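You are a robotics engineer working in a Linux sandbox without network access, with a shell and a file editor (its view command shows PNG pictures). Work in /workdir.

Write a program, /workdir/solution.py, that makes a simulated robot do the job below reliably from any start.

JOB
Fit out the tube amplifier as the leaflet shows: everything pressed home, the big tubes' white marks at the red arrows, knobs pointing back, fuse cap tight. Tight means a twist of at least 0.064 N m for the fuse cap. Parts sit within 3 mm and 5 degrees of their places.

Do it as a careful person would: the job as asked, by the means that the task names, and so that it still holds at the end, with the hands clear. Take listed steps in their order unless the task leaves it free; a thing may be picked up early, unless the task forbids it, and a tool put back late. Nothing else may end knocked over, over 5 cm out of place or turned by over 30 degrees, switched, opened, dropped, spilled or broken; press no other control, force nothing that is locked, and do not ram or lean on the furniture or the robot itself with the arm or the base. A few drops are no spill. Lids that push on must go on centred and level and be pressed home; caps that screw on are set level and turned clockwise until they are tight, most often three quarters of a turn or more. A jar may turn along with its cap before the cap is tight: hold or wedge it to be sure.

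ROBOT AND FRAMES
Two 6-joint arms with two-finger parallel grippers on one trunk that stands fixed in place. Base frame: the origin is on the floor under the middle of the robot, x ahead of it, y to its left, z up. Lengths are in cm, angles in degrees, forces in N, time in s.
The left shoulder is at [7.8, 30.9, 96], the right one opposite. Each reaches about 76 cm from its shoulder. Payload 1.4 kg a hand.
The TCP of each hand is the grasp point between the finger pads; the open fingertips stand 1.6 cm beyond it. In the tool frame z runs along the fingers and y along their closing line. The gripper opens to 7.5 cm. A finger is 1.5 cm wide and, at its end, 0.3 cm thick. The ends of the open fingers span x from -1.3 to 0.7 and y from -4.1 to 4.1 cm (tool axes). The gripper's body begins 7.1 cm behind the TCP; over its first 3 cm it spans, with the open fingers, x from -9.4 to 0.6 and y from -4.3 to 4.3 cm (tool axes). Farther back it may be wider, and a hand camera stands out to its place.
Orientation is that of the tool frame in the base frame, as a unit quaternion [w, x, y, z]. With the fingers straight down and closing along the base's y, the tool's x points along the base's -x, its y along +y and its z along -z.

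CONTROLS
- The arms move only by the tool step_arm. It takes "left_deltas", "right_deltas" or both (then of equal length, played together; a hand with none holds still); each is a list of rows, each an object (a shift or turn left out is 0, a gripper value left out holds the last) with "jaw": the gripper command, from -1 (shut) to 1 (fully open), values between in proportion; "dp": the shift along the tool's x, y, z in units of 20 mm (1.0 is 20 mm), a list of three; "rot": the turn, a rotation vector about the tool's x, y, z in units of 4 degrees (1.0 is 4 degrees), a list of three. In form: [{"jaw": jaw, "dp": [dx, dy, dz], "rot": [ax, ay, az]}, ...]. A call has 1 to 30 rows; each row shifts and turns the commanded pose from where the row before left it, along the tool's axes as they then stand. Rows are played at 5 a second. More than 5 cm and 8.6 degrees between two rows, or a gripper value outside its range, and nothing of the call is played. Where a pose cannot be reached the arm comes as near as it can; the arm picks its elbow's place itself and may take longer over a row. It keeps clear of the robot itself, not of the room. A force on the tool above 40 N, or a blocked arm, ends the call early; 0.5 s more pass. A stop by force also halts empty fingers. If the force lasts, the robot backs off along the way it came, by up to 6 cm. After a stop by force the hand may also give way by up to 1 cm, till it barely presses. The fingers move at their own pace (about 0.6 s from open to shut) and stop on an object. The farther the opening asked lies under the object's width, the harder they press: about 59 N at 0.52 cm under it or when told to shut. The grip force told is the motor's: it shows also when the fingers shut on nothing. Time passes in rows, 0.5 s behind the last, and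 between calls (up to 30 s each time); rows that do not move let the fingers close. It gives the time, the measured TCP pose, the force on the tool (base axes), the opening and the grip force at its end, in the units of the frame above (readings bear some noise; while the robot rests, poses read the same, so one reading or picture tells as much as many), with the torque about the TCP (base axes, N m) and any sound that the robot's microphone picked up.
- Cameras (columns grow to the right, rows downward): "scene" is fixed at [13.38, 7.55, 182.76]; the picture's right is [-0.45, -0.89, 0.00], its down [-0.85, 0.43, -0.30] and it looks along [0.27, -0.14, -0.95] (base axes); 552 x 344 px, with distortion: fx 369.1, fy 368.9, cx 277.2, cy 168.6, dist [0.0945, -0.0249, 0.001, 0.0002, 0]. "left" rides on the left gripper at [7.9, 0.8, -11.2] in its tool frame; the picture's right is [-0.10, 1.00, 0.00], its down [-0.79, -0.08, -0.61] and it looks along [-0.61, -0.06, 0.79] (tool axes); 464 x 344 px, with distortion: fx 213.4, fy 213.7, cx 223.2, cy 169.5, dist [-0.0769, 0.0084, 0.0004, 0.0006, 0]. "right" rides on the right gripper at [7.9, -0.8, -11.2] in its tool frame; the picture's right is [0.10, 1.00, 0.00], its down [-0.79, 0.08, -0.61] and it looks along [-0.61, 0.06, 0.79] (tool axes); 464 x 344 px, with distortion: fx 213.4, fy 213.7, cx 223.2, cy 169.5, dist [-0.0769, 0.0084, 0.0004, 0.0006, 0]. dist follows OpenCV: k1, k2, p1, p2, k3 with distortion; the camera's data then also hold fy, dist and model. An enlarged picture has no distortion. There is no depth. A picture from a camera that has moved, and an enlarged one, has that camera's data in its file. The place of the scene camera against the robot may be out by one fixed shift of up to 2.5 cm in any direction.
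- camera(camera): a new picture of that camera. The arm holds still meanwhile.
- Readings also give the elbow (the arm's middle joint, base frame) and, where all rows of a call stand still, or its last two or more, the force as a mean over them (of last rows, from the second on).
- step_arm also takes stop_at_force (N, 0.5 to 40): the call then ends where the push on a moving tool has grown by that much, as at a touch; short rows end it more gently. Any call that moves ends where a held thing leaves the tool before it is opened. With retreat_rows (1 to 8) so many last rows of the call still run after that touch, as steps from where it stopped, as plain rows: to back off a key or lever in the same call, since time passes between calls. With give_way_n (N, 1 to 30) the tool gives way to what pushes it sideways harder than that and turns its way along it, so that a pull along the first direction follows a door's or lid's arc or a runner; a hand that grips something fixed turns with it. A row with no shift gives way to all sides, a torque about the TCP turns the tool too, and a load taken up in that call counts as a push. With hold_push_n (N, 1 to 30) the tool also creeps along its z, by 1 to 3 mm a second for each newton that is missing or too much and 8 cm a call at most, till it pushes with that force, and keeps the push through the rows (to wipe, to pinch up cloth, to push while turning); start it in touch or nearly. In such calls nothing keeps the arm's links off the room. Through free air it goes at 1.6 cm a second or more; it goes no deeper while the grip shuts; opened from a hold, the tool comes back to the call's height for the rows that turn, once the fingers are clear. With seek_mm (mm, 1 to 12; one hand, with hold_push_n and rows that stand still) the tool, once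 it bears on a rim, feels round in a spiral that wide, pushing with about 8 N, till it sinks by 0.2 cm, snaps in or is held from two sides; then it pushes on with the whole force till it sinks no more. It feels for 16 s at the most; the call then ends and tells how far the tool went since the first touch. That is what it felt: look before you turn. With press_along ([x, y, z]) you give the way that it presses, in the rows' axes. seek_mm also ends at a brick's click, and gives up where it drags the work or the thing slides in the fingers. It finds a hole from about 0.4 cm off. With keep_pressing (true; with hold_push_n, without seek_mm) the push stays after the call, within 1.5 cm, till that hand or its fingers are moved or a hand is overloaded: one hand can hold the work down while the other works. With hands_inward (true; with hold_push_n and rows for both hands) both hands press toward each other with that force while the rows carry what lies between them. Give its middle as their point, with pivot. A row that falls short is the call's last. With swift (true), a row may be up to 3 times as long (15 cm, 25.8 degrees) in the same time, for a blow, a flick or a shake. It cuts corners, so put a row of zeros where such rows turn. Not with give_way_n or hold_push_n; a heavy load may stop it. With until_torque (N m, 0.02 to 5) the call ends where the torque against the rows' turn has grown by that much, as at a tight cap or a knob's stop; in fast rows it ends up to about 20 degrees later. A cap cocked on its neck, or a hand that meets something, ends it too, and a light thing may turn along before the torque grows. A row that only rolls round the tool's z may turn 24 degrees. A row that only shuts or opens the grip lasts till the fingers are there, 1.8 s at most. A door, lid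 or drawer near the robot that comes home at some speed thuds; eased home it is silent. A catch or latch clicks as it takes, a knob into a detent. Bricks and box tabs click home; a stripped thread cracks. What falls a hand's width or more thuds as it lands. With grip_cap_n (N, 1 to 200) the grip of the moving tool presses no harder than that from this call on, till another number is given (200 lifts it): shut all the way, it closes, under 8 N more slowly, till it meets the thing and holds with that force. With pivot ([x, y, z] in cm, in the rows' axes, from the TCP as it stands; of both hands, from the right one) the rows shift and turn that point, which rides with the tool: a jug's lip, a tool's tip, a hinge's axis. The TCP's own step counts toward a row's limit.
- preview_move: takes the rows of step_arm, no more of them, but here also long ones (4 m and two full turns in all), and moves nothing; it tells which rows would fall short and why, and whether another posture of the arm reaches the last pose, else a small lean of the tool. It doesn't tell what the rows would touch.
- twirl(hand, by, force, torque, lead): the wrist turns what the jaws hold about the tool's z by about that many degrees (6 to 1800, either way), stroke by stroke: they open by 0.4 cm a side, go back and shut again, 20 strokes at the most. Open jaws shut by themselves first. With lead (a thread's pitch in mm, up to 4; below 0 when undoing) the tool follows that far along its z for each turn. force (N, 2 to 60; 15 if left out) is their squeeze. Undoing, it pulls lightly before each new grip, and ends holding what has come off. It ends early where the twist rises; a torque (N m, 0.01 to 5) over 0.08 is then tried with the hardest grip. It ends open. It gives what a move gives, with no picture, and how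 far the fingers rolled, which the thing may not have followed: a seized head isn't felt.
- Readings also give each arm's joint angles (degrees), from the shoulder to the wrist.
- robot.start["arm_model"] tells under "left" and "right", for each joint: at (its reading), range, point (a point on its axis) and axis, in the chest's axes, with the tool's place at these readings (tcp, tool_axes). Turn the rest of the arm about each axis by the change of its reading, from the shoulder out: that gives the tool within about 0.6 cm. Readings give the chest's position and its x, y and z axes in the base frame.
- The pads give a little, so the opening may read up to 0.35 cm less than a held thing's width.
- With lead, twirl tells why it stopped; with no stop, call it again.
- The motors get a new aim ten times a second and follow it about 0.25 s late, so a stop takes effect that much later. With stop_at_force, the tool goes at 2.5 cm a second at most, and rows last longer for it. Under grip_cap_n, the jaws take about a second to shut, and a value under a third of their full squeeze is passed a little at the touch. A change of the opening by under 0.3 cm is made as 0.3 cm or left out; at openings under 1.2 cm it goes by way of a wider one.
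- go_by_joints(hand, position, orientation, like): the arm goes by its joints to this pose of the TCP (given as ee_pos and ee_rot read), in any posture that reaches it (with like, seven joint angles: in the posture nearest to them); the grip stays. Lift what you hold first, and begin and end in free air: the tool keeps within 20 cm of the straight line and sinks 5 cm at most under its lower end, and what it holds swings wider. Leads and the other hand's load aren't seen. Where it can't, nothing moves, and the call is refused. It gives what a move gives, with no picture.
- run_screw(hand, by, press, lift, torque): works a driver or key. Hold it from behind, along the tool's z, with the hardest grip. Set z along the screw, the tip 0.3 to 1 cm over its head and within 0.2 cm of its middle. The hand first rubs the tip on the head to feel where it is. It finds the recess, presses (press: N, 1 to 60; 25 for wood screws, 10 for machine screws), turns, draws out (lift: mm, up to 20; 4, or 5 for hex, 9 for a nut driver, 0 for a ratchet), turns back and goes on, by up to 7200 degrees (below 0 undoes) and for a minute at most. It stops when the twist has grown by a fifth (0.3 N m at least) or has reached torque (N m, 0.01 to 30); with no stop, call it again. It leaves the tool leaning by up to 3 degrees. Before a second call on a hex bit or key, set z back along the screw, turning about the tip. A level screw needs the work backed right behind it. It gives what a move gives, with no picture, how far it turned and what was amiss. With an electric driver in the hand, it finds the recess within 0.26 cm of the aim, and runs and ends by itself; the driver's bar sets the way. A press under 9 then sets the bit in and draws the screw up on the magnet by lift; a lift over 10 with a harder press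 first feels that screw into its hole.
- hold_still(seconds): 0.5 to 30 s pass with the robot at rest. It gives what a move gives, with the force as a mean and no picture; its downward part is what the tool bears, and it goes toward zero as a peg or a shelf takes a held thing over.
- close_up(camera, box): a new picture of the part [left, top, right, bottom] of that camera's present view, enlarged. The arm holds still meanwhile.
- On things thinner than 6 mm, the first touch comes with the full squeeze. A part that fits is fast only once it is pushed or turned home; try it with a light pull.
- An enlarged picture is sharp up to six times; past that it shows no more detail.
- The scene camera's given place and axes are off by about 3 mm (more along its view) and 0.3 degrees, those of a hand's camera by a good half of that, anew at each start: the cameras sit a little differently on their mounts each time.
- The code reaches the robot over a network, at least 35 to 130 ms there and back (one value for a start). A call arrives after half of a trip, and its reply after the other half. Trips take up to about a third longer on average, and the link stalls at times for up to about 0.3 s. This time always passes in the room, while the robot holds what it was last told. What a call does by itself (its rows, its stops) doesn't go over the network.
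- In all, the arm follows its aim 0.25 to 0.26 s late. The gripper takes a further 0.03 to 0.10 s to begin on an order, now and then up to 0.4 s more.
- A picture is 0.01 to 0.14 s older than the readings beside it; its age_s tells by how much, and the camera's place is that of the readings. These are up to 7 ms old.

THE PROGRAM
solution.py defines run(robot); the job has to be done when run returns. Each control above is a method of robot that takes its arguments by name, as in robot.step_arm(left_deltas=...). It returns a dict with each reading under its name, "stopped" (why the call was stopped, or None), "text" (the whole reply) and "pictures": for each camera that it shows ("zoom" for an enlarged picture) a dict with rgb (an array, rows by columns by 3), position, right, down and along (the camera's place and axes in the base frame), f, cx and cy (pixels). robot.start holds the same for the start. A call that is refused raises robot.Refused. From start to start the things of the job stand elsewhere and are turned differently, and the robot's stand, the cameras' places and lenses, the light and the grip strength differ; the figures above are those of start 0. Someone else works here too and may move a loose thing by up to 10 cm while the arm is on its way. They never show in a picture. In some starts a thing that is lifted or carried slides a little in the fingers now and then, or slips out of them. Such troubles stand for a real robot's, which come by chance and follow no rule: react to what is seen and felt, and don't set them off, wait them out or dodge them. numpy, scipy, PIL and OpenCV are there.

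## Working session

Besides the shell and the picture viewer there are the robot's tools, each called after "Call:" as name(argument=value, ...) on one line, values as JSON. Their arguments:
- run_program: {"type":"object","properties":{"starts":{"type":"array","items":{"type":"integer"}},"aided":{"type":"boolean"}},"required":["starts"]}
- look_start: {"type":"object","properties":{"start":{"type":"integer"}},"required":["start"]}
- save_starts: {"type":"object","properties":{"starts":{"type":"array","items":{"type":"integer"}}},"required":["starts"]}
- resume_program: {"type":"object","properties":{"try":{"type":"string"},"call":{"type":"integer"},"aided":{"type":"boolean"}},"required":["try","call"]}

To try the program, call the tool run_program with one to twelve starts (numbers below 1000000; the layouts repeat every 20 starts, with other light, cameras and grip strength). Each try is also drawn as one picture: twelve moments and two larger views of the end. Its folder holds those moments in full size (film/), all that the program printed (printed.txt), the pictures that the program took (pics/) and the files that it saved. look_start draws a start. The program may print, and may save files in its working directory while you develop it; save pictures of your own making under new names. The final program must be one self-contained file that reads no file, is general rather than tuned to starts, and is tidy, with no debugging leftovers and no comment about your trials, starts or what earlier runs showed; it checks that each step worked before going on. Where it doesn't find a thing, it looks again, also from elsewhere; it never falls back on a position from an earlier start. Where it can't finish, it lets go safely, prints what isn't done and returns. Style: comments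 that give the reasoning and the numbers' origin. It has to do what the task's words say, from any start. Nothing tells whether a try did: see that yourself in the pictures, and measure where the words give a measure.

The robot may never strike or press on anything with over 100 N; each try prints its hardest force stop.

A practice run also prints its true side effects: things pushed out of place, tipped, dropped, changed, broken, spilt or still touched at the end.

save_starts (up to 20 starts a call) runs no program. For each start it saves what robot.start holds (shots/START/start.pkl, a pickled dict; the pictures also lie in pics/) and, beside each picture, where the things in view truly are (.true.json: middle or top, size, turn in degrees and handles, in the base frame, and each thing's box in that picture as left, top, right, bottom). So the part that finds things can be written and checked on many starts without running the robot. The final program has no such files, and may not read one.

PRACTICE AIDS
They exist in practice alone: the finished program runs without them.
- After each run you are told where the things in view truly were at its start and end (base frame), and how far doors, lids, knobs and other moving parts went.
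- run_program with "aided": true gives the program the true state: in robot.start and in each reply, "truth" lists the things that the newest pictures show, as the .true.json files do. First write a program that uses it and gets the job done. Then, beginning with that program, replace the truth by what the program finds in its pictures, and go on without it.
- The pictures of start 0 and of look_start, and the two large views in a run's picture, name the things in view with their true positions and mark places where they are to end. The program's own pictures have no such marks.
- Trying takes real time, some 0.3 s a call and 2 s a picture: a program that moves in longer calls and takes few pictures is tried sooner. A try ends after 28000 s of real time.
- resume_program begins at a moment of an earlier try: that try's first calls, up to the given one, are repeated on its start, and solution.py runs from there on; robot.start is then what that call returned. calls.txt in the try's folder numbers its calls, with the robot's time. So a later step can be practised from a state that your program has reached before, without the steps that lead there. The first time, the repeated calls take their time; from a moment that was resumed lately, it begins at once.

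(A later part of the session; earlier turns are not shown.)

```bash
cd /workdir; ls -R runs/003_start3 | head -70; head -c 3000 runs/003_start3/printed.txt; cat runs/003_start3/calls.txt; cat shots/9/pics/000_scene.true.json | head -c 400; echo; cat shots/3/pics/000_scene.true.json | tail -c 500
```

```text
runs/003_start3:
calls.txt
film
film.png
pics
printed.txt
solution.py

runs/003_start3/film:
00_0s.png
01_0s.png
02_0s.png
03_0s.png
04_0s.png
05_0s.png
06_1s.png
07_1s.png
08_1s.png
09_1s.png
10_1s.png
11_1s.png

runs/003_start3/pics:
000_left.json
000_left.png
000_right.json
000_right.png
000_scene.json
000_scene.png
001_zoom.json
001_zoom.png
002_zoom.json
002_zoom.png
003_zoom.json
003_zoom.png
004_zoom.json
004_zoom.png
005_zoom.json
005_zoom.png
006_zoom.json
006_zoom.png
007_zoom.json
007_zoom.png
008_zoom.json
008_zoom.png
009_zoom.json
009_zoom.png
010_zoom.json
010_zoom.png
011_zoom.json
011_zoom.png
012_zoom.json
012_zoom.png
['Refused', 'start']
stopped None
clock 0.0
left_ee_pos [30.63, 13.14, 100.14]
left_ee_rot [-0.001, 0.001, 1.0, -0.003]
left_wrist_force [0.5, 0.3, -0.6]
left_moment [0.01, 0.04, -0.03]
left_gripper_width 7.51
left_gripper_force 0.1
left_joint angles [29.9, 14.1, 0.0, 83.8, 82.0, 89.6, 29.9]
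left_elbow [13.31, 25.79, 121.59]
right_ee_pos [24.69, -48.25, 99.97]
right_ee_rot [-0.001, 0.001, 1.0, -0.007]
right_wrist_force [0.3, 1.0, 0.0]
right_moment [0.01, 0.01, 0.04]
right_gripper_width 7.51
right_gripper_force 0.0
right_joint angles [-37.9, 4.6, 0.0, 95.4, 79.6, 90.7, -37.8]
right_elbow [9.19, -32.51, 122.3]
chest position [0.02, -0.0, 96.01]
chest axes [[1.0, -0.0004, 0.0], [0.0004, 1.0, 0.0], [0.0, 0.0, 1.0]]
truth [{'name': 'rectifier tube', 'centre': [53.0, 30.0, 79.6], 'size': [3.3, 3.3, 8.0], 'yaw': -55.0, 'tilt': 0, 'foot_top_z': [75.6, 83.6]}, {'name': 'output tube', 'centre': [45.5, 22.5, 80.7], 'size': [3.3, 3.3, 10.2], 'yaw': -140.0, 'tilt': 0, 'foot_top_z': [75.6, 85.8]}, {'name': 'output tube', 'centre': [45.5, 30.0, 80.7], 'size': [3.3, 3.3, 10.2], 'yaw': -70.0, 'tilt': 0, 'foot_top_z': [75.6, 85.8]}, {'name': 'driver tube', 'centre': [59.5, -21.5, 78.6], 'size': [2.0, 2.0, 5.4], 'yaw': -90.0, 'tilt': 0, 'foot_top_z': [75.9, 81.3]}, {'name': 'driver tube', 'centre': [59.5, -26.7, 78.6], 'size': [2.0, 2.0, 5.4], 'yaw': -90.0, 'tilt': 0, 'foot_top_z': [75.9, 81.3]}, {'name': 'driver tube', 'centre': [59.5, -31.9, 78.6], 'size': [2.0, 2.0, 5.4], 'yaw': -90.0, 'tilt': 0, 'foot_top_z': [75.9, 81.3]}, {'name': 'tube shield', 'centre': [52.0, -21.1, 78.4], 'size': [2.6, 2.5, 6.0], 'yaw': -90.0, 'tilt': 0, 'foot_top_z': [75.4, 81.4]}, {'name': 'tube shield', 'centre': [52.0, -26.7, 78.4], 'size': [2.6, 2.5, 6.0], 'yaw': -90.0, 'tilt': 0, 'foot_top_z': [75.4, 81.4]}, {'name': 'tube shield', 'centre': [52.0, -32.3, 78.4], 'size': [2.6, 2.5, 6.0], 'yaw': -90.0, 'tilt': 0, 'foot_top_z': [75.4, 81.4]}, {'name': 'fuse cap', 'centre': [60.0, 24.0, 76.6], 'size': [2.1, 2.1, 2.4], 'yaw': -90.0, 'tilt': 0, 'foot_top_z': [75.4, 77.8]}, {'name': 'pointer knob', 'centre':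 [43.7, -12.8, 76.4], 'size': [2.5, 2.4, 2.0], 'yaw': -65.0, 'tilt': 0, 'foot_top_z': [75.4, 77.4]}, {'name': 'pointer knob', 'centre': [43.7, -18.6, 76.4], 'size': [2.5, 2.4, 2.0], 'yaw': -130.0, 'tilt': 0, 'foot_top_z': [75.4, 77.4]}, {'name': 'pointer knob', 'centre': [43.7, -24.4, 76.4], 'size': [2.5, 2.4, 2.0], 'yaw': -25.0, 'tilt': 0, 'foot_top_z': [75.4, 77.4]}, {'name': 'pointer knob', 'centre': [43.7, -30.2, 76.4], 'size': [2.5, 2.4, 2.0], 'yaw': -105.0, 'tilt': 0, 'foot_top_z': [75.4, 77.4]}, {'name': 'amplifier kit board', 'centre': [55.0, 0.0, 75.7], 'size': [69.0, 27.0, 2.5], 'yaw': -90.0, 'tilt': 0, 'foot_top_z': [74.5, 77.0]}, {'name': 'amplifier chassis', 'centre': [58.0, 0.0, 81.2], 'size': [34.0, 20.0, 11.6], 'yaw': -90.0, 'tilt': 0, 'foot_top_z': [75.4, 87.0]}]
[340, 30, 552, 290] (347, 552, 3) {'position': array([ 26.99, -63.79, 160.71]), 'right': array([ 0.9479, -0.1 0.0 s close_up
2 0.1 s close_up
3 0.1 s close_up
4 0.2 s close_up
5 0.2 s close_up
6 0.3 s close_up
7 0.4 s close_up
8 0.4 s close_up
9 0.5 s close_up
10 0.5 s close_up
11 0.6 s close_up
12 0.6 s close_up
{"time_s": 0.0, "things": [{"name": "cartridge fuse", "centre": [53.5, 21.5, 77.0], "size": [0.6, 0.6, 3.2], "yaw": -90.0, "tilt": 0, "foot_top_z": [75.4, 78.6], "box": [166, 271, 171, 278]}, {"name": "rectifier tube", "centre": [53.0, 30.0, 79.6], "size": [3.3, 3.3, 8.0], "yaw": -55.0, "tilt": 0, "foot_top_z": [75.6, 83.6], "box": [125, 289, 148, 316]}, {"name": "output tube", "centre": [45.5, 22
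e": "pointer knob", "centre": [43.7, -30.2, 76.4], "size": [2.5, 2.4, 2.0], "yaw": -105.0, "tilt": 0, "foot_top_z": [75.4, 77.4], "box": [302, 311, 315, 327]}, {"name": "amplifier kit board", "centre": [55.0, 0.0, 75.7], "size": [69.0, 27.0, 2.5], "yaw": -90.0, "tilt": 0, "foot_top_z": [74.5, 77.0], "box": [218, 90, 437, 345]}, {"name": "amplifier chassis", "centre": [58.0, 0.0, 81.2], "size": [34.0, 20.0, 11.6], "yaw": -90.0, "tilt": 0, "foot_top_z": [75.4, 87.0], "box": [259, 102, 394, 254]}]}
```

View /workdir/runs/003_start3/film.png

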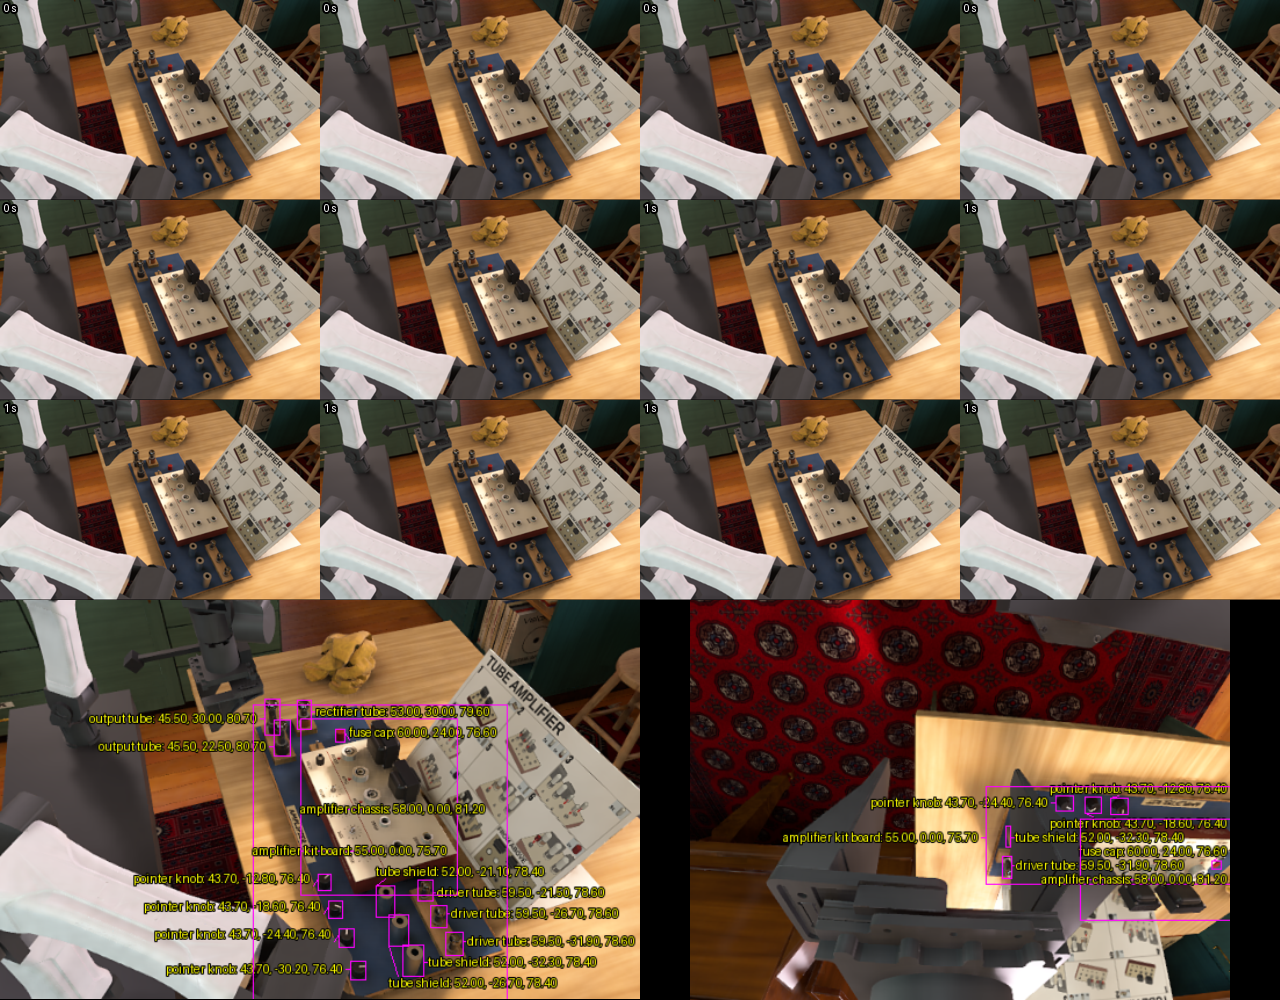

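```bash
cd /workdir; cat > mont.py <<'E'
import sys
from PIL import Image, ImageDraw
def mont(files,out,cols=3,scale=1.0,label=True):
    ims=[Image.open(f).convert('RGB') for f in files]
    w=int(max(i.width for i in ims)*scale);h=int(max(i.height for i in ims)*scale)
    rows=(len(ims)+cols-1)//cols
    W=Image.new('RGB',(w*cols,h*rows))
    for k,i in enumerate(ims):
        i=i.resize((int(i.width*scale),int(i.height*scale)),Image.LANCZOS)
        if label: ImageDraw.Draw(i).text((2,2),files[k].split('/')[-1],fill=(0,255,0))
        W.paste(i,((k%cols)*w,(k//cols)*h))
    W.save(out)
if __name__=='__main__':
    mont(sys.argv[4:],sys.argv[1],int(sys.argv[2]),float(sys.argv[3]))
E
python3 mont.py v/a.png 3 1 runs/003_start3/pics/0{01,02,03,04,05,06,07,08,09,10,11,12}_zoom.png
```

```text
(no output)
```

View /workdir/v/a.png

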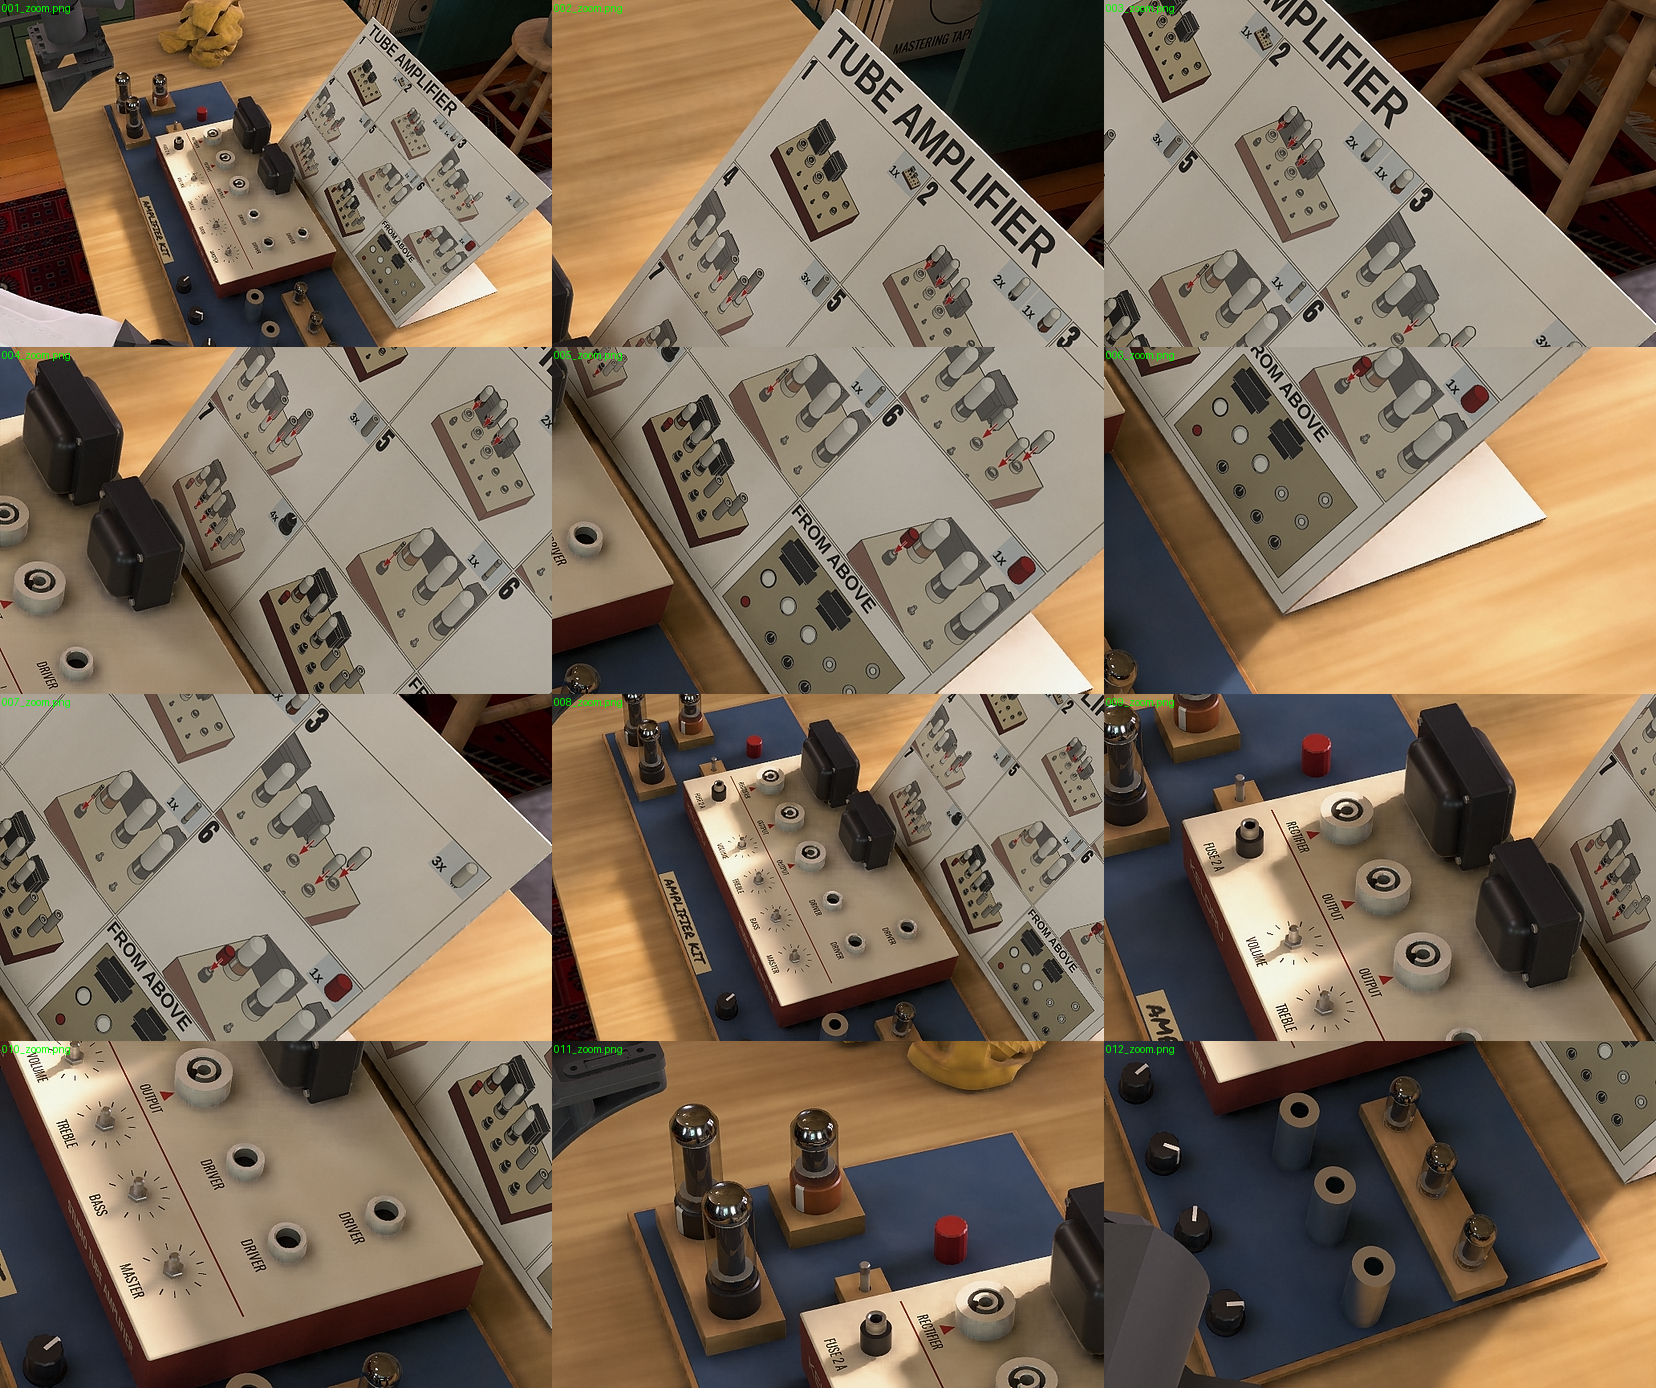

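```bash
cd /workdir
cat > kin.py <<'E'
import numpy as np, pickle
from scipy.spatial.transform import Rotation as Rot
from scipy.optimize import least_squares
J=[0,1,3,4,5,6]
def rv(v): return Rot.from_rotvec(v).as_matrix()
class Kin:
    def __init__(s,m,chest=(0,0,96)):
        s.at=np.radians(m['at'])[J]; s.rng=np.radians(m['range'])[J]
        s.pt=np.array(m['point'])[J]+chest; s.ax=np.array(m['axis'])[J]; s.ax/=np.linalg.norm(s.ax,axis=1)[:,None]
        s.tcp=np.array(m['tcp'])+chest; s.R0=Rot.from_matrix(np.array(m['tool_axes']).T).as_matrix()
    def fk(s,q,full=False):
        R=np.eye(3);t=np.zeros(3);P=[];A=[]
        for i in range(6):
            P.append(R@s.pt[i]+t);A.append(R@s.ax[i])
            Q=rv(s.ax[i]*(q[i]-s.at[i])); t=t+R@(s.pt[i]-Q@s.pt[i]); R=R@Q
        p=R@s.tcp+t
        if full: return p,R@s.R0,np.array(P),np.array(A)
        return p,R@s.R0
    def ik(s,p,R,q=None):
        q=s.at.copy() if q is None else q.copy()
        for it in range(60):
            pp,RR,P,A=s.fk(q,True)
            e=np.r_[p-pp,20*Rot.from_matrix(R@RR.T).as_rotvec()]
            if np.linalg.norm(e)<1e-3: break
            Jm=np.vstack([np.cross(A,pp-P).T,20*A.T])
            dq=np.linalg.solve(Jm.T@Jm+0.5*np.eye(6),Jm.T@e); dq*=min(1,0.3/np.abs(dq).max())
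            q=np.clip(q+dq,s.rng[:,0],s.rng[:,1])
        return q,np.linalg.norm(e)
DOWN=np.diag([-1.,1,-1])
def ori(yaw,tilt): # tilt>0: fingers point forward (camera goes low)
    return rv([0,0,np.radians(yaw)])@rv([0,-np.radians(tilt),0])@DOWN
if __name__=='__main__':
    d=pickle.load(open('shots/0/start.pkl','rb'))
    K={h:Kin(d['arm_model'][h]) for h in('left','right')}
    for name,h,p in [('out2',"left",(57.5,-0.5,88)),('rect','left',(57.5,12.5,86)),('fuseh','left',(51.5,13.5,84)),('drv3','right',(63,-13,84)),('knob1','right',(51.5,6,82)),('knob1','left',(51.5,6,82)),('drvpick','right',(59.5,-21.5,80))]:
        print(name,h,'   elbow margin (deg from straight ~2) per tilt rows, yaw cols')
        yaws=range(-180,180,15)
        print('    ',' '.join(f'{y:4d}' for y in yaws))
        for t in(-50,-40,-30,-20,-10,0,10,20,30,40,50):
            row=[]
            for y in yaws:
                q,e=K[h].ik(np.array(p),ori(y,t))
                row.append(f'{np.degrees(q[2]):4.0f}' if e<0.05 else '   .')
            if any(r!='   .' for r in row): print(f'{t:4d}',' '.join(row))
E
python3 kin.py
```

```text
out2 left    elbow margin (deg from straight ~2) per tilt rows, yaw cols
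     -180 -165 -150 -135 -120 -105  -90  -75  -60  -45  -30  -15    0   15   30   45   60   75   90  105  120  135  150  165
 -50    .    .   41    .    .    .    .    .    .    .    .    .    .    .    .    .    .    .   45    .    .    .    .    .
 -40    .    .   22    .    .    .    .    .    .    .    .    .    .    .    .    .    .    .   31    .    .    .    .    .
  40    .    .    .    .    .    .    .   27   49   57   59   56   47   21    .    .    .    .    .    .    .    .    .    .
  50    .    .    .    .    .    .    .   55   69   76   78   76   68   53    .    .    .    .    .    .    .    .    .    .
rect left    elbow margin (deg from straight ~2) per tilt rows, yaw cols
     -180 -165 -150 -135 -120 -105  -90  -75  -60  -45  -30  -15    0   15   30   45   60   75   90  105  120  135  150  165
 -50    .    .    .   66    .    .    .    .    .    .    .    .    .    .    .    .    .    .   47   80    .    .    .    .
 -40    .    .    .   62    .    .    .    .    .    .    .    .    .    .    .    .    .    .   45   74    .    .    .    .
 -30    .    .    .   56    .    .    .    .    .    .    .    .    .    .    .    .    .    .   40   67    .    .    .    .
 -20    .    .    .   47    .    .    .    .    .    .    .    .    .    .    .    .    .    .   32   57    .    .    .    .
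 -10    .    .    .   33    .    .    .    .    .    .    .    .    .    .    .    .    .    .    .   44    .    .    .    .
  20    .    .    .    .    .    .    .    .   26   35   39   39   37   31    .    .    .    .    .    .    .    .    .    .
  30    .    .    .    .    .    .    .   43   56   63   67   67   65   60   50   33    .    .    .    .    .    .    .    .
  40    .    .    .    .    .    .   32   59   72   80   85   85   83   77   66   48    .    .    .    .    .    .    .    .
  50    .    .    .    .    .    .   42   70   85   94   98   99   97   90   78   58    .    .    .    .    .    .    .    .
fuseh left    elbow margin (deg from straight ~2) per tilt rows, yaw cols
     -180 -165 -150 -135 -120 -105  -90  -75  -60  -45  -30  -15    0   15   30   45   60   75   90  105  120  135  150  165
 -50    .    .    .   88   60    .    .    .    .    .    .    .    .    .    .    .    .   46   79  102    .    .    .    .
 -40    .    .    .   86   63    .    .    .    .    .    .    .    .    .    .    .    .   52   79   98    .    .    .    .
 -30    .    .    .   83   64   34    .    .    .    .    .    .    .    .    .    .    .   56   77   93    .    .    .    .
 -20    .    .    .   79   64   44    .    .    .    .    .    .    .    .    .    .   33   58   74   87    .    .    .    .
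 -10    .    .    .   73   63   50   30    .    .    .    .    .    .    .    .    .   44   59   70   79    .    .    .    .
   0    .    .    .   66   61   54   46   38   27    .    .    .    .   22   34   43   51   58   64    .    .    .    .    .
  10    .    .    .   57   57   57   56   56   56   56   56   56   56   56   56   56   56   57   57    .    .    .    .    .
  20    .    .    .    .   51   58   64   69   73   75   77   77   76   74   70   66   60   54   46    .    .    .    .    .
  30    .    .    .    .   43   58   70   79   86   90   93   93   91   87   81   73   62   49    .    .    .    .    .    .
  40    .    .    .    .    .   57   74   87   97  103  106  107  104   99   91   79   64   41    .    .    .    .    .    .
  50    .    .    .    .    .   54   78   95  106  114  118  118  116  109   99   84   63    .    .    .    .    .    .    .
drv3 right    elbow margin (deg from straight ~2) per tilt rows, yaw cols
     -180 -165 -150 -135 -120 -105  -90  -75  -60  -45  -30  -15    0   15   30   45   60   75   90  105  120  135  150  165
 -50    .    .    .    .    .   53    .    .    .    .    .    .    .    .    .    .    .    .    .    .    .   43    .    .
 -40    .    .    .    .    .   44    .    .    .    .    .    .    .    .    .    .    .    .    .    .    .   33    .    .
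 -30    .    .    .    .    .   29    .    .    .    .    .    .    .    .    .    .    .    .    .    .    .    .    .    .
  30    .    .    .    .    .    .    .    .    .    .    .    .   34   38   35   22    .    .    .    .    .    .    .    .
  40    .    .    .    .    .    .    .    .    .    .   39   56   64   66   64   58   44    .    .    .    .    .    .    .
  50    .    .    .    .    .    .    .    .    .   22   59   73   81   83   81   75   63   37    .    .    .    .    .    .
knob1 right    elbow margin (deg from straight ~2) per tilt rows, yaw cols
     -180 -165 -150 -135 -120 -105  -90  -75  -60  -45  -30  -15    0   15   30   45   60   75   90  105  120  135  150  165
 -50    .    .    .    .    .    .    .   37    .    .    .    .    .    .    .    .    .    .    .    .    .    .   27    .
 -40    .    .    .    .    .    .    .   30    .    .    .    .    .    .    .    .    .    .    .    .    .    .   14    .
  30    .    .    .    .    .    .    .    .    .    .    .    .   38   48   52   53   49   39    .    .    .    .    .    .
  40    .    .    .    .    .    .    .    .    .    .    .   45   61   70   74   74   71   62   47    .    .    .    .    .
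  50    .    .    .    .    .    .    .    .    .    .    .   60   76   85   89   89   86   77   62   26    .    .    .    .
knob1 left    elbow margin (deg from straight ~2) per tilt rows, yaw cols
     -180 -165 -150 -135 -120 -105  -90  -75  -60  -45  -30  -15    0   15   30   45   60   75   90  105  120  135  150  165
 -50    .    .   89   61    .    .    .    .    .    .    .    .    .    .    .    .    .   50   82    .    .    .    .    .
 -40    .    .   85   62    .    .    .    .    .    .    .    .    .    .    .    .    .   53   79    .    .    .    .    .
 -30    .    .   81   61   21    .    .    .    .    .    .    .    .    .    .    .    .   53   75    .    .    .    .    .
 -20    .    .   74   58   32    .    .    .    .    .    .    .    .    .    .    .    .   53   70    .    .    .    .    .
 -10    .    .   66   54   36    .    .    .    .    .    .    .    .    .    .    .   27   50   63    .    .    .    .    .
   0    .    .   55   48   38   19    .    .    .    .    .    .    .    .    .    .   34   45   53    .    .    .    .    .
  10    .    .    .   38   37   37   37   36   36   36   36   36   36   36   36   37   37   37   38    .    .    .    .    .
  20    .    .    .    .   34   45   53   58   62   64   65   65   63   59   54   47   38    .    .    .    .    .    .    .
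  30    .    .    .    .   26   50   63   72   79   83   84   83   80   75   66   54   36    .    .    .    .    .    .    .
  40    .    .    .    .    .   53   71   84   92   97   99   98   94   87   75   59   30    .    .    .    .    .    .    .
  50    .    .    .    .    .   54   78   93  103  109  111  110  105   96   83   62    .    .    .    .    .    .    .    .
drvpick right    elbow margin (deg from straight ~2) per tilt rows, yaw cols
     -180 -165 -150 -135 -120 -105  -90  -75  -60  -45  -30  -15    0   15   30   45   60   75   90  105  120  135  150  165
 -50    .    .    .    .    .   64    .    .    .    .    .    .    .    .    .    .    .    .    .    .   56    .    .    .
 -40    .    .    .    .    .   62    .    .    .    .    .    .    .    .    .    .    .    .    .    .   56   81    .    .
 -30    .    .    .    .    .   58    .    .    .    .    .    .    .    .    .    .    .    .    .    .   53   75    .    .
 -20    .    .    .    .    .   53    .    .    .    .    .    .    .    .    .    .    .    .    .    .   48   67    .    .
 -10    .    .    .    .    .   45    .    .    .    .    .    .    .    .    .    .    .    .    .    .   41    .    .    .
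   0    .    .    .    .    .   29    .    .    .    .    .    .    .    .    .    .    .    .    .    .   25    .    .    .
  20    .    .    .    .    .    .    .    .   24   38   45   50   52   52   50   46   40   28    .    .    .    .    .    .
  30    .    .    .    .    .    .    .    .   41   56   66   71   74   74   72   67   59   45    .    .    .    .    .    .
  40    .    .    .    .    .    .    .    .   50   68   80   87   90   90   88   81   71   55    .    .    .    .    .    .
  50    .    .    .    .    .    .    .    .   56   78   91   99  103  103  100   93   81   62    .    .    .    .    .    .
```

```bash
cd /workdir; cat > dev.py <<'E'
import numpy as np, pickle, time
from scipy.spatial.transform import Rotation as Rot
def rv(v): return Rot.from_rotvec(v).as_matrix()
def lg(R): return Rot.from_matrix(R).as_rotvec()
def q2R(q): return Rot.from_quat([q[1],q[2],q[3],q[0]]).as_matrix()
DOWN=np.diag([-1.,1,-1])
def ori(yaw,tilt): return rv([0,0,np.radians(yaw)])@rv([0,-np.radians(tilt),0])@DOWN
def pose(r,h): return np.array(r[h+'_ee_pos']),q2R(r[h+'_ee_rot'])
def rows(p0,R0,p1,R1,step=3.0,turn=7.0,jaw=None):
    w=lg(R0.T@R1); n=int(max(1,np.ceil(np.linalg.norm(p1-p0)/step),np.ceil(np.degrees(np.linalg.norm(w))/turn)))
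    out=[];R=R0
    for i in range(n):
        r={'dp':list(map(float,R.T@(p1-p0)/n/2)),'rot':list(map(float,np.degrees(w)/n/4))}
        if jaw is not None: r['jaw']=jaw
        out.append(r); R=R@rv(w/n)
    return out
E
cat > solution.py <<'E'
import sys; sys.path.insert(0,'/workdir')
import os
print(os.getcwd())
E
cat dev.py >> solution.py; cat >> solution.py <<'E'
def run(robot):
    r=robot.start
    def show(tag,r,h,p=None,R=None):
        pp,RR=pose(r,h)
        print(tag,r.get('clock'),pp,'err',None if p is None else (np.round(pp-p,2),np.round(np.degrees(lg(RR@R.T)),2)),r[h+'_wrist_force'],r['stopped'],list(r['pictures']), round(time.time()-t0,1))
    t0=time.time()
    h='left'
    p,R=np.array([50,10,98.]),ori(-20,20)
    r=robot.step_arm(left_deltas=rows(*pose(r,h),p,R)); show('move',r,h,p,R); print(r['text']); print(list(r))
    for i in range(3):
        r=robot.step_arm(left_deltas=[{}]*2); show('zero',r,h,p,R)
    for i in range(4):
        r=robot.step_arm(left_deltas=rows(*pose(r,h),p,R)); show('corr',r,h,p,R)
    for d in [(0.1,0,0)]*4+[(-0.1,0,0)]*4+[(0,0.1,0)]*3+[(0,-0.1,0)]*3+[(0,0,-0.1)]*3+[(0,0,0.1)]*3:
        p0,R0=pose(r,h)
        r=robot.step_arm(left_deltas=rows(p0,R0,p0+d,R0)); show('small %s'%(d,),r,h,p0,R0)
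    r=robot.hold_still(seconds=1); show('still',r,h,p,R)
    c=robot.camera(camera='left'); print(c['text'],list(c),time.time()-t0)
    for b in ([0,0,232,172],[232,0,464,172],[116,86,348,258],[190,140,266,198]):
        c=robot.close_up(camera='left',box=b); print(c['text'],list(c),time.time()-t0,{k:v for k,v in c['pictures']['zoom'].items() if k!='rgb'})
    c=robot.camera(camera='scene')
    c=robot.close_up(camera='scene',box=[180,0,400,140])
    print(robot.preview_move(left_deltas=rows(p,R,np.array([70,0,90.]),ori(0,0),100,100))['text'])
E
```

```text
(no output)
```

Call:
run_program(starts=[2])

```text
start 2: the program ran to its end; ended at 31 s after 37 calls; force stops 0; side effects: none; picture: runs/004_start2/film.png
truly, at the start (base frame, cm): rectifier tube middle [53.0, 30.0, 79.6], turned -55.0 degrees; output tube middle [45.5, 22.5, 80.7], turned -140.0 degrees; output tube middle [45.5, 30.0, 80.7], turned -70.0 degrees; driver tube middle [59.5, -21.5, 78.6], turned -90.0 degrees; driver tube middle [59.5, -26.7, 78.6], turned -90.0 degrees; driver tube middle [59.5, -31.9, 78.6], turned -90.0 degrees; tube shield middle [52.0, -21.1, 78.4], turned -90.0 degrees; tube shield middle [52.0, -26.7, 78.4], turned -90.0 degrees; tube shield middle [52.0, -32.3, 78.4], turned -90.0 degrees; fuse cap middle [60.0, 24.0, 76.6], turned -90.0 degrees; pointer knob middle [43.7, -12.8, 76.4], turned -65.0 degrees; pointer knob middle [43.7, -18.6, 76.4], turned -130.0 degrees; pointer knob middle [43.7, -24.4, 76.4], turned -25.0 degrees; pointer knob middle [43.7, -30.2, 76.4], turned -105.0 degrees
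truly, at the end (base frame, cm): cartridge fuse middle [53.5, 21.5, 77.0], turned -90.0 degrees; rectifier tube middle [53.0, 30.0, 79.6], turned -55.0 degrees; output tube middle [45.5, 22.5, 80.7], turned -140.0 degrees; output tube middle [45.5, 30.0, 80.7], turned -70.0 degrees; driver tube middle [59.5, -21.5, 78.6], turned -90.0 degrees; driver tube middle [59.5, -26.7, 78.6], turned -90.0 degrees; driver tube middle [59.5, -31.9, 78.6], turned -90.0 degrees; tube shield middle [52.0, -21.1, 78.4], turned -90.0 degrees; tube shield middle [52.0, -26.7, 78.4], turned -90.0 degrees; tube shield middle [52.0, -32.3, 78.4], turned -90.0 degrees; fuse cap middle [60.0, 24.0, 76.6], turned -90.0 degrees; pointer knob middle [43.7, -12.8, 76.4], turned -65.0 degrees; pointer knob middle [43.7, -18.6, 76.4], turned -130.0 degrees; pointer knob middle [43.7, -24.4, 76.4], turned -25.0 degrees; pointer knob middle [43.7, -30.2, 76.4], turned -105.0 degrees; amplifier chassis middle [58.0, 0.0, 81.2], turned -90.0 degrees
 10.12 97.55] err (array([ 0.05, -0.01,  0.02]), array([-0.02, -0.11,  0.  ])) [2.6, -0.8, 1.0] None [] 20.5
small (0, 0, -0.1) 25.0 [49.92 10.11 97.55] err (array([ 0.04, -0.01,  0.  ]), array([0., 0., 0.])) [0.5, -0.4, 1.0] None [] 21.2
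small (0, 0, 0.1) 25.9 [49.92 10.11 97.56] err (array([0.  , 0.  , 0.01]), array([0., 0., 0.])) [0.5, -1.5, -0.6] None [] 22.0
small (0, 0, 0.1) 26.7 [49.96 10.1  97.73] err (array([ 0.04, -0.01,  0.17]), array([-0.19, -0.33,  0.08])) [-1.3, 1.1, -0.7] None [] 22.7
small (0, 0, 0.1) 27.6 [49.97 10.1  97.75] err (array([0.01, 0.  , 0.02]), array([0., 0., 0.])) [-1.2, 1.3, -1.6] None [] 23.6
still 29.2 [49.97 10.09 97.76] err (array([-0.03,  0.09, -0.24]), array([0.28, 0.18, 0.04])) [-2.6, 0.8, -1.0] None [] 24.8
taken ['stopped', 'text', 'taken', 'pictures'] 25.59759497642517
1.73 times; it has an f, cx and cy of its own ['stopped', 'text', '1.73 times; it has an f, cx and cy of its own', 'pictures'] 26.295055866241455 {'position': array([ 39.69,  14.6 , 105.59]), 'right': array([0.4258, 0.904 , 0.037 ]), 'down': array([ 0.4745, -0.2579,  0.8417]), 'along': array([ 0.7704, -0.3409, -0.5388]), 'f': 370.1, 'cx': 448.0, 'cy': 341.5, 'age_s': 0.05}
1.71 times; it has an f, cx and cy of its own ['stopped', 'text', '1.71 times; it has an f, cx and cy of its own', 'pictures'] 26.81431484222412 {'position': array([ 39.69,  14.6 , 105.59]), 'right': array([0.4258, 0.904 , 0.037 ]), 'down': array([ 0.4745, -0.2579,  0.8417]), 'along': array([ 0.7704, -0.3409, -0.5388]), 'f': 364.8, 'cx': -15.1, 'cy': 340.4, 'age_s': 0.043}
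1.93 times; it has an f, cx and cy of its own ['stopped', 'text', '1.93 times; it has an f, cx and cy of its own', 'pictures'] 27.27328610420227 {'position': array([ 39.7 ,  14.6 , 105.59]), 'right': array([0.4258, 0.904 , 0.037 ]), 'down': array([ 0.4744, -0.2579,  0.8417]), 'along': array([ 0.7704, -0.3409, -0.5387]), 'f': 411.2, 'cx': 213.7, 'cy': 168.9, 'age_s': 0.047}
5.98 times; it has an f, cx and cy of its own ['stopped', 'text', '5.98 times; it has an f, cx and cy of its own', 'pictures'] 27.72008180618286 {'position': array([ 39.7 ,  14.6 , 105.59]), 'right': array([0.4258, 0.904 , 0.037 ]), 'down': array([ 0.4744, -0.2579,  0.8418]), 'along': array([ 0.7704, -0.3409, -0.5387]), 'f': 1276.4, 'cx': 203.1, 'cy': 177.1, 'age_s': 0.03}
left hand would fall short: row 1 (row 1: the arm can't take that pose from this posture; short by 21.8 cm and 26.0 degrees; no clear posture reaches the last pose from here)
```

```bash
cd /workdir; cut -c1-260 runs/004_start2/printed.txt | head -62; ls runs/004_start2/pics; python3 mont.py v/a.png 3 1 $(ls runs/004_start2/pics/*.png | grep -v 000_)
```

```text
/workdir/runs/004_start2
move 3.4 [50.07 10.19 98.19] err (array([0.07, 0.19, 0.19]), array([-0.53, -0.5 , -0.07])) [-3.6, 1.9, -1.6] None [] 2.7
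clock: 3.4
left_ee_pos: [50.07, 10.19, 98.19]
left_ee_rot: [0.176, 0.171, 0.969, -0.034]
left_wrist_force: [-3.6, 1.9, -1.6]
left_moment: [0.02, 0.0, -0.05]
left_gripper_width: 7.5
left_gripper_force: 0.3
left_joint angles: [24.2, 41.7, 0.0, 47.0, 70.5, 91.1, 4.0]
left_elbow: [23.88, 22.01, 115.71]
right_ee_pos: [24.64, -48.14, 99.95]
right_ee_rot: [-0.002, 0.002, 1.0, -0.007]
right_wrist_force: [0.8, -0.2, -0.3]
right_moment: [0.04, 0.03, 0.02]
right_gripper_width: 7.5
right_gripper_force: 0.1
right_joint angles: [-37.8, 4.4, 0.0, 95.7, 79.6, 90.8, -37.6]
right_elbow: [9.21, -32.51, 122.28]
left joints allow a turn about the tool's z of: [120.0, -110.0]
chest position: [0.03, 0.0, 96.02]
chest axes: [[1.0, 0.0, 0.0], [0.0, 1.0, 0.0], [0.0, 0.0, 1.0]]
['stopped', 'text', 'clock', 'left_ee_pos', 'left_ee_rot', 'left_wrist_force', 'left_moment', 'left_gripper_width', 'left_gripper_force', 'left_joint angles', 'left_elbow', 'right_ee_pos', 'right_ee_rot', 'right_wrist_force', 'right_moment', 'right_gripper_wid
zero 4.5 [50.09 10.16 98.39] err (array([0.09, 0.16, 0.39]), array([-0.77, -0.7 , -0.24])) [-1.6, 2.1, -1.2] None [] 3.6
zero 5.6 [50.09 10.15 98.39] err (array([0.09, 0.15, 0.39]), array([-0.77, -0.7 , -0.24])) [-2.0, 2.0, -1.8] None [] 4.4
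zero 6.7 [50.1  10.15 98.39] err (array([0.1 , 0.15, 0.39]), array([-0.77, -0.7 , -0.24])) [-2.5, 1.2, -1.7] None [] 5.6
corr 7.5 [50.    9.89 98.  ] err (array([ 0.  , -0.11,  0.  ]), array([0.11, 0.1 , 0.25])) [-2.8, 1.5, -1.1] None [] 6.3
corr 8.4 [50.01  9.9  98.02] err (array([ 0.01, -0.1 ,  0.02]), array([-0.  ,  0.12,  0.23])) [-1.9, 1.4, -1.1] None [] 7.0
corr 9.2 [49.87 10.04 97.48] err (array([-0.13,  0.04, -0.52]), array([ 0.55,  0.84, -0.16])) [-0.8, 0.4, -0.5] None [] 7.7
corr 10.1 [49.87 10.06 97.5 ] err (array([-0.13,  0.06, -0.5 ]), array([ 0.49,  0.63, -0.05])) [-2.4, 1.3, -1.8] None [] 8.4
small (0.1, 0, 0) 10.9 [50.1  10.01 97.85] err (array([ 0.23, -0.05,  0.35]), array([-0.23, -0.67, -0.02])) [-1.6, 0.5, -0.3] None [] 9.0
small (0.1, 0, 0) 11.9 [50.22 10.06 98.28] err (array([0.12, 0.05, 0.43]), array([-0.21, -0.44,  0.08])) [-4.6, 2.2, -1.5] None [] 10.1
small (0.1, 0, 0) 12.8 [50.23  9.97 98.35] err (array([ 0.01, -0.09,  0.07]), array([-0.02, -0.11,  0.  ])) [-1.1, 0.8, -0.6] None [] 10.8
small (0.1, 0, 0) 13.6 [50.33  9.95 98.46] err (array([ 0.1 , -0.02,  0.11]), array([-0.17, -0.2 ,  0.1 ])) [-2.1, 0.2, -1.2] None [] 11.4
small (-0.1, 0, 0) 14.5 [50.34  9.95 98.49] err (array([0.01, 0.  , 0.03]), array([0., 0., 0.])) [-0.9, 0.3, -0.8] None [] 12.1
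small (-0.1, 0, 0) 15.3 [50.24 10.01 98.24] err (array([-0.1 ,  0.06, -0.25]), array([ 0.21,  0.42, -0.1 ])) [1.3, -1.0, 1.5] None [] 12.8
small (-0.1, 0, 0) 16.2 [50.   10.05 97.69] err (array([-0.24,  0.04, -0.55]), array([0.39, 0.89, 0.05])) [3.0, -0.4, 1.0] None [] 13.5
small (-0.1, 0, 0) 17.2 [49.94 10.1  97.5 ] err (array([-0.06,  0.05, -0.19]), array([0.13, 0.09, 0.02])) [3.4, -2.5, 1.2] None [] 14.5
small (0, 0.1, 0) 18.1 [49.86 10.23 97.51] err (array([-0.08,  0.13,  0.01]), array([ 0.02,  0.11, -0.  ])) [-0.1, -0.5, -1.1] None [] 15.2
small (0, 0.1, 0) 19.0 [49.81 10.17 97.52] err (array([-0.05, -0.06,  0.01]), array([0., 0., 0.])) [1.5, -0.5, 1.0] None [] 15.9
small (0, 0.1, 0) 19.8 [49.86 10.27 97.49] err (array([ 0.05,  0.1 , -0.03]), array([-0.02,  0.  ,  0.11])) [-0.4, -0.5, 0.2] None [] 16.5
small (0, -0.1, 0) 20.7 [49.87 10.23 97.51] err (array([ 0.01, -0.04,  0.02]), array([-0.11, -0.09, -0.13])) [0.8, -1.1, 1.3] None [] 17.4
small (0, -0.1, 0) 21.6 [49.84 10.18 97.51] err (array([-0.03, -0.05,  0.  ]), array([0., 0., 0.])) [-2.1, 0.8, -1.0] None [] 18.1
small (0, -0.1, 0) 22.4 [49.82 10.12 97.52] err (array([-0.02, -0.06,  0.01]), array([ 0.02, -0.  , -0.11])) [-0.7, 0.1, -0.5] None [] 19.1
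small (0, 0, -0.1) 23.3 [49.83 10.13 97.53] err (array([0.01, 0.01, 0.01]), array([0., 0., 0.])) [0.0, -0.2, -0.2] None [] 19.8
small (0, 0, -0.1) 24.1 [49.88 10.12 97.55] err (array([ 0.05, -0.01,  0.02]), array([-0.02, -0.11,  0.  ])) [2.6, -0.8, 1.0] None [] 20.5
small (0, 0, -0.1) 25.0 [49.92 10.11 97.55] err (array([ 0.04, -0.01,  0.  ]), array([0., 0., 0.])) [0.5, -0.4, 1.0] None [] 21.2
small (0, 0, 0.1) 25.9 [49.92 10.11 97.56] err (array([0.  , 0.  , 0.01]), array([0., 0., 0.])) [0.5, -1.5, -0.6] None [] 22.0
small (0, 0, 0.1) 26.7 [49.96 10.1  97.73] err (array([ 0.04, -0.01,  0.17]), array([-0.19, -0.33,  0.08])) [-1.3, 1.1, -0.7] None [] 22.7
small (0, 0, 0.1) 27.6 [49.97 10.1  97.75] err (array([0.01, 0.  , 0.02]), array([0., 0., 0.])) [-1.2, 1.3, -1.6] None [] 23.6
still 29.2 [49.97 10.09 97.76] err (array([-0.03,  0.09, -0.24]), array([0.28, 0.18, 0.04])) [-2.6, 0.8, -1.0] None [] 24.8
taken ['stopped', 'text', 'taken', 'pictures'] 25.59759497642517
1.73 times; it has an f, cx and cy of its own ['stopped', 'text', '1.73 times; it has an f, cx and cy of its own', 'pictures'] 26.295055866241455 {'position': array([ 39.69,  14.6 , 105.59]), 'right': array([0.4258, 0.904 , 0.037 ]), 'down': array([ 0.4745, -0
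1.71 times; it has an f, cx and cy of its own ['stopped', 'text', '1.71 times; it has an f, cx and cy of its own', 'pictures'] 26.81431484222412 {'position': array([ 39.69,  14.6 , 105.59]), 'right': array([0.4258, 0.904 , 0.037 ]), 'down': array([ 0.4745, -0.
1.93 times; it has an f, cx and cy of its own ['stopped', 'text', '1.93 times; it has an f, cx and cy of its own', 'pictures'] 27.27328610420227 {'position': array([ 39.7 ,  14.6 , 105.59]), 'right': array([0.4258, 0.904 , 0.037 ]), 'down': array([ 0.4744, -0.
5.98 times; it has an f, cx and cy of its own ['stopped', 'text', '5.98 times; it has an f, cx and cy of its own', 'pictures'] 27.72008180618286 {'position': array([ 39.7 ,  14.6 , 105.59]), 'right': array([0.4258, 0.904 , 0.037 ]), 'down': array([ 0.4744, -0.
left hand would fall short: row 1 (row 1: the arm can't take that pose from this posture; short by 21.8 cm and 26.0 degrees; no clear posture reaches the last pose from here)
000_left.json
000_left.png
000_right.json
000_right.png
000_scene.json
000_scene.png
035_left.json
035_left.png
036_zoom.json
036_zoom.png
037_zoom.json
037_zoom.png
038_zoom.json
038_zoom.png
039_zoom.json
039_zoom.png
040_scene.json
040_scene.png
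041_zoom.json
041_zoom.png
```

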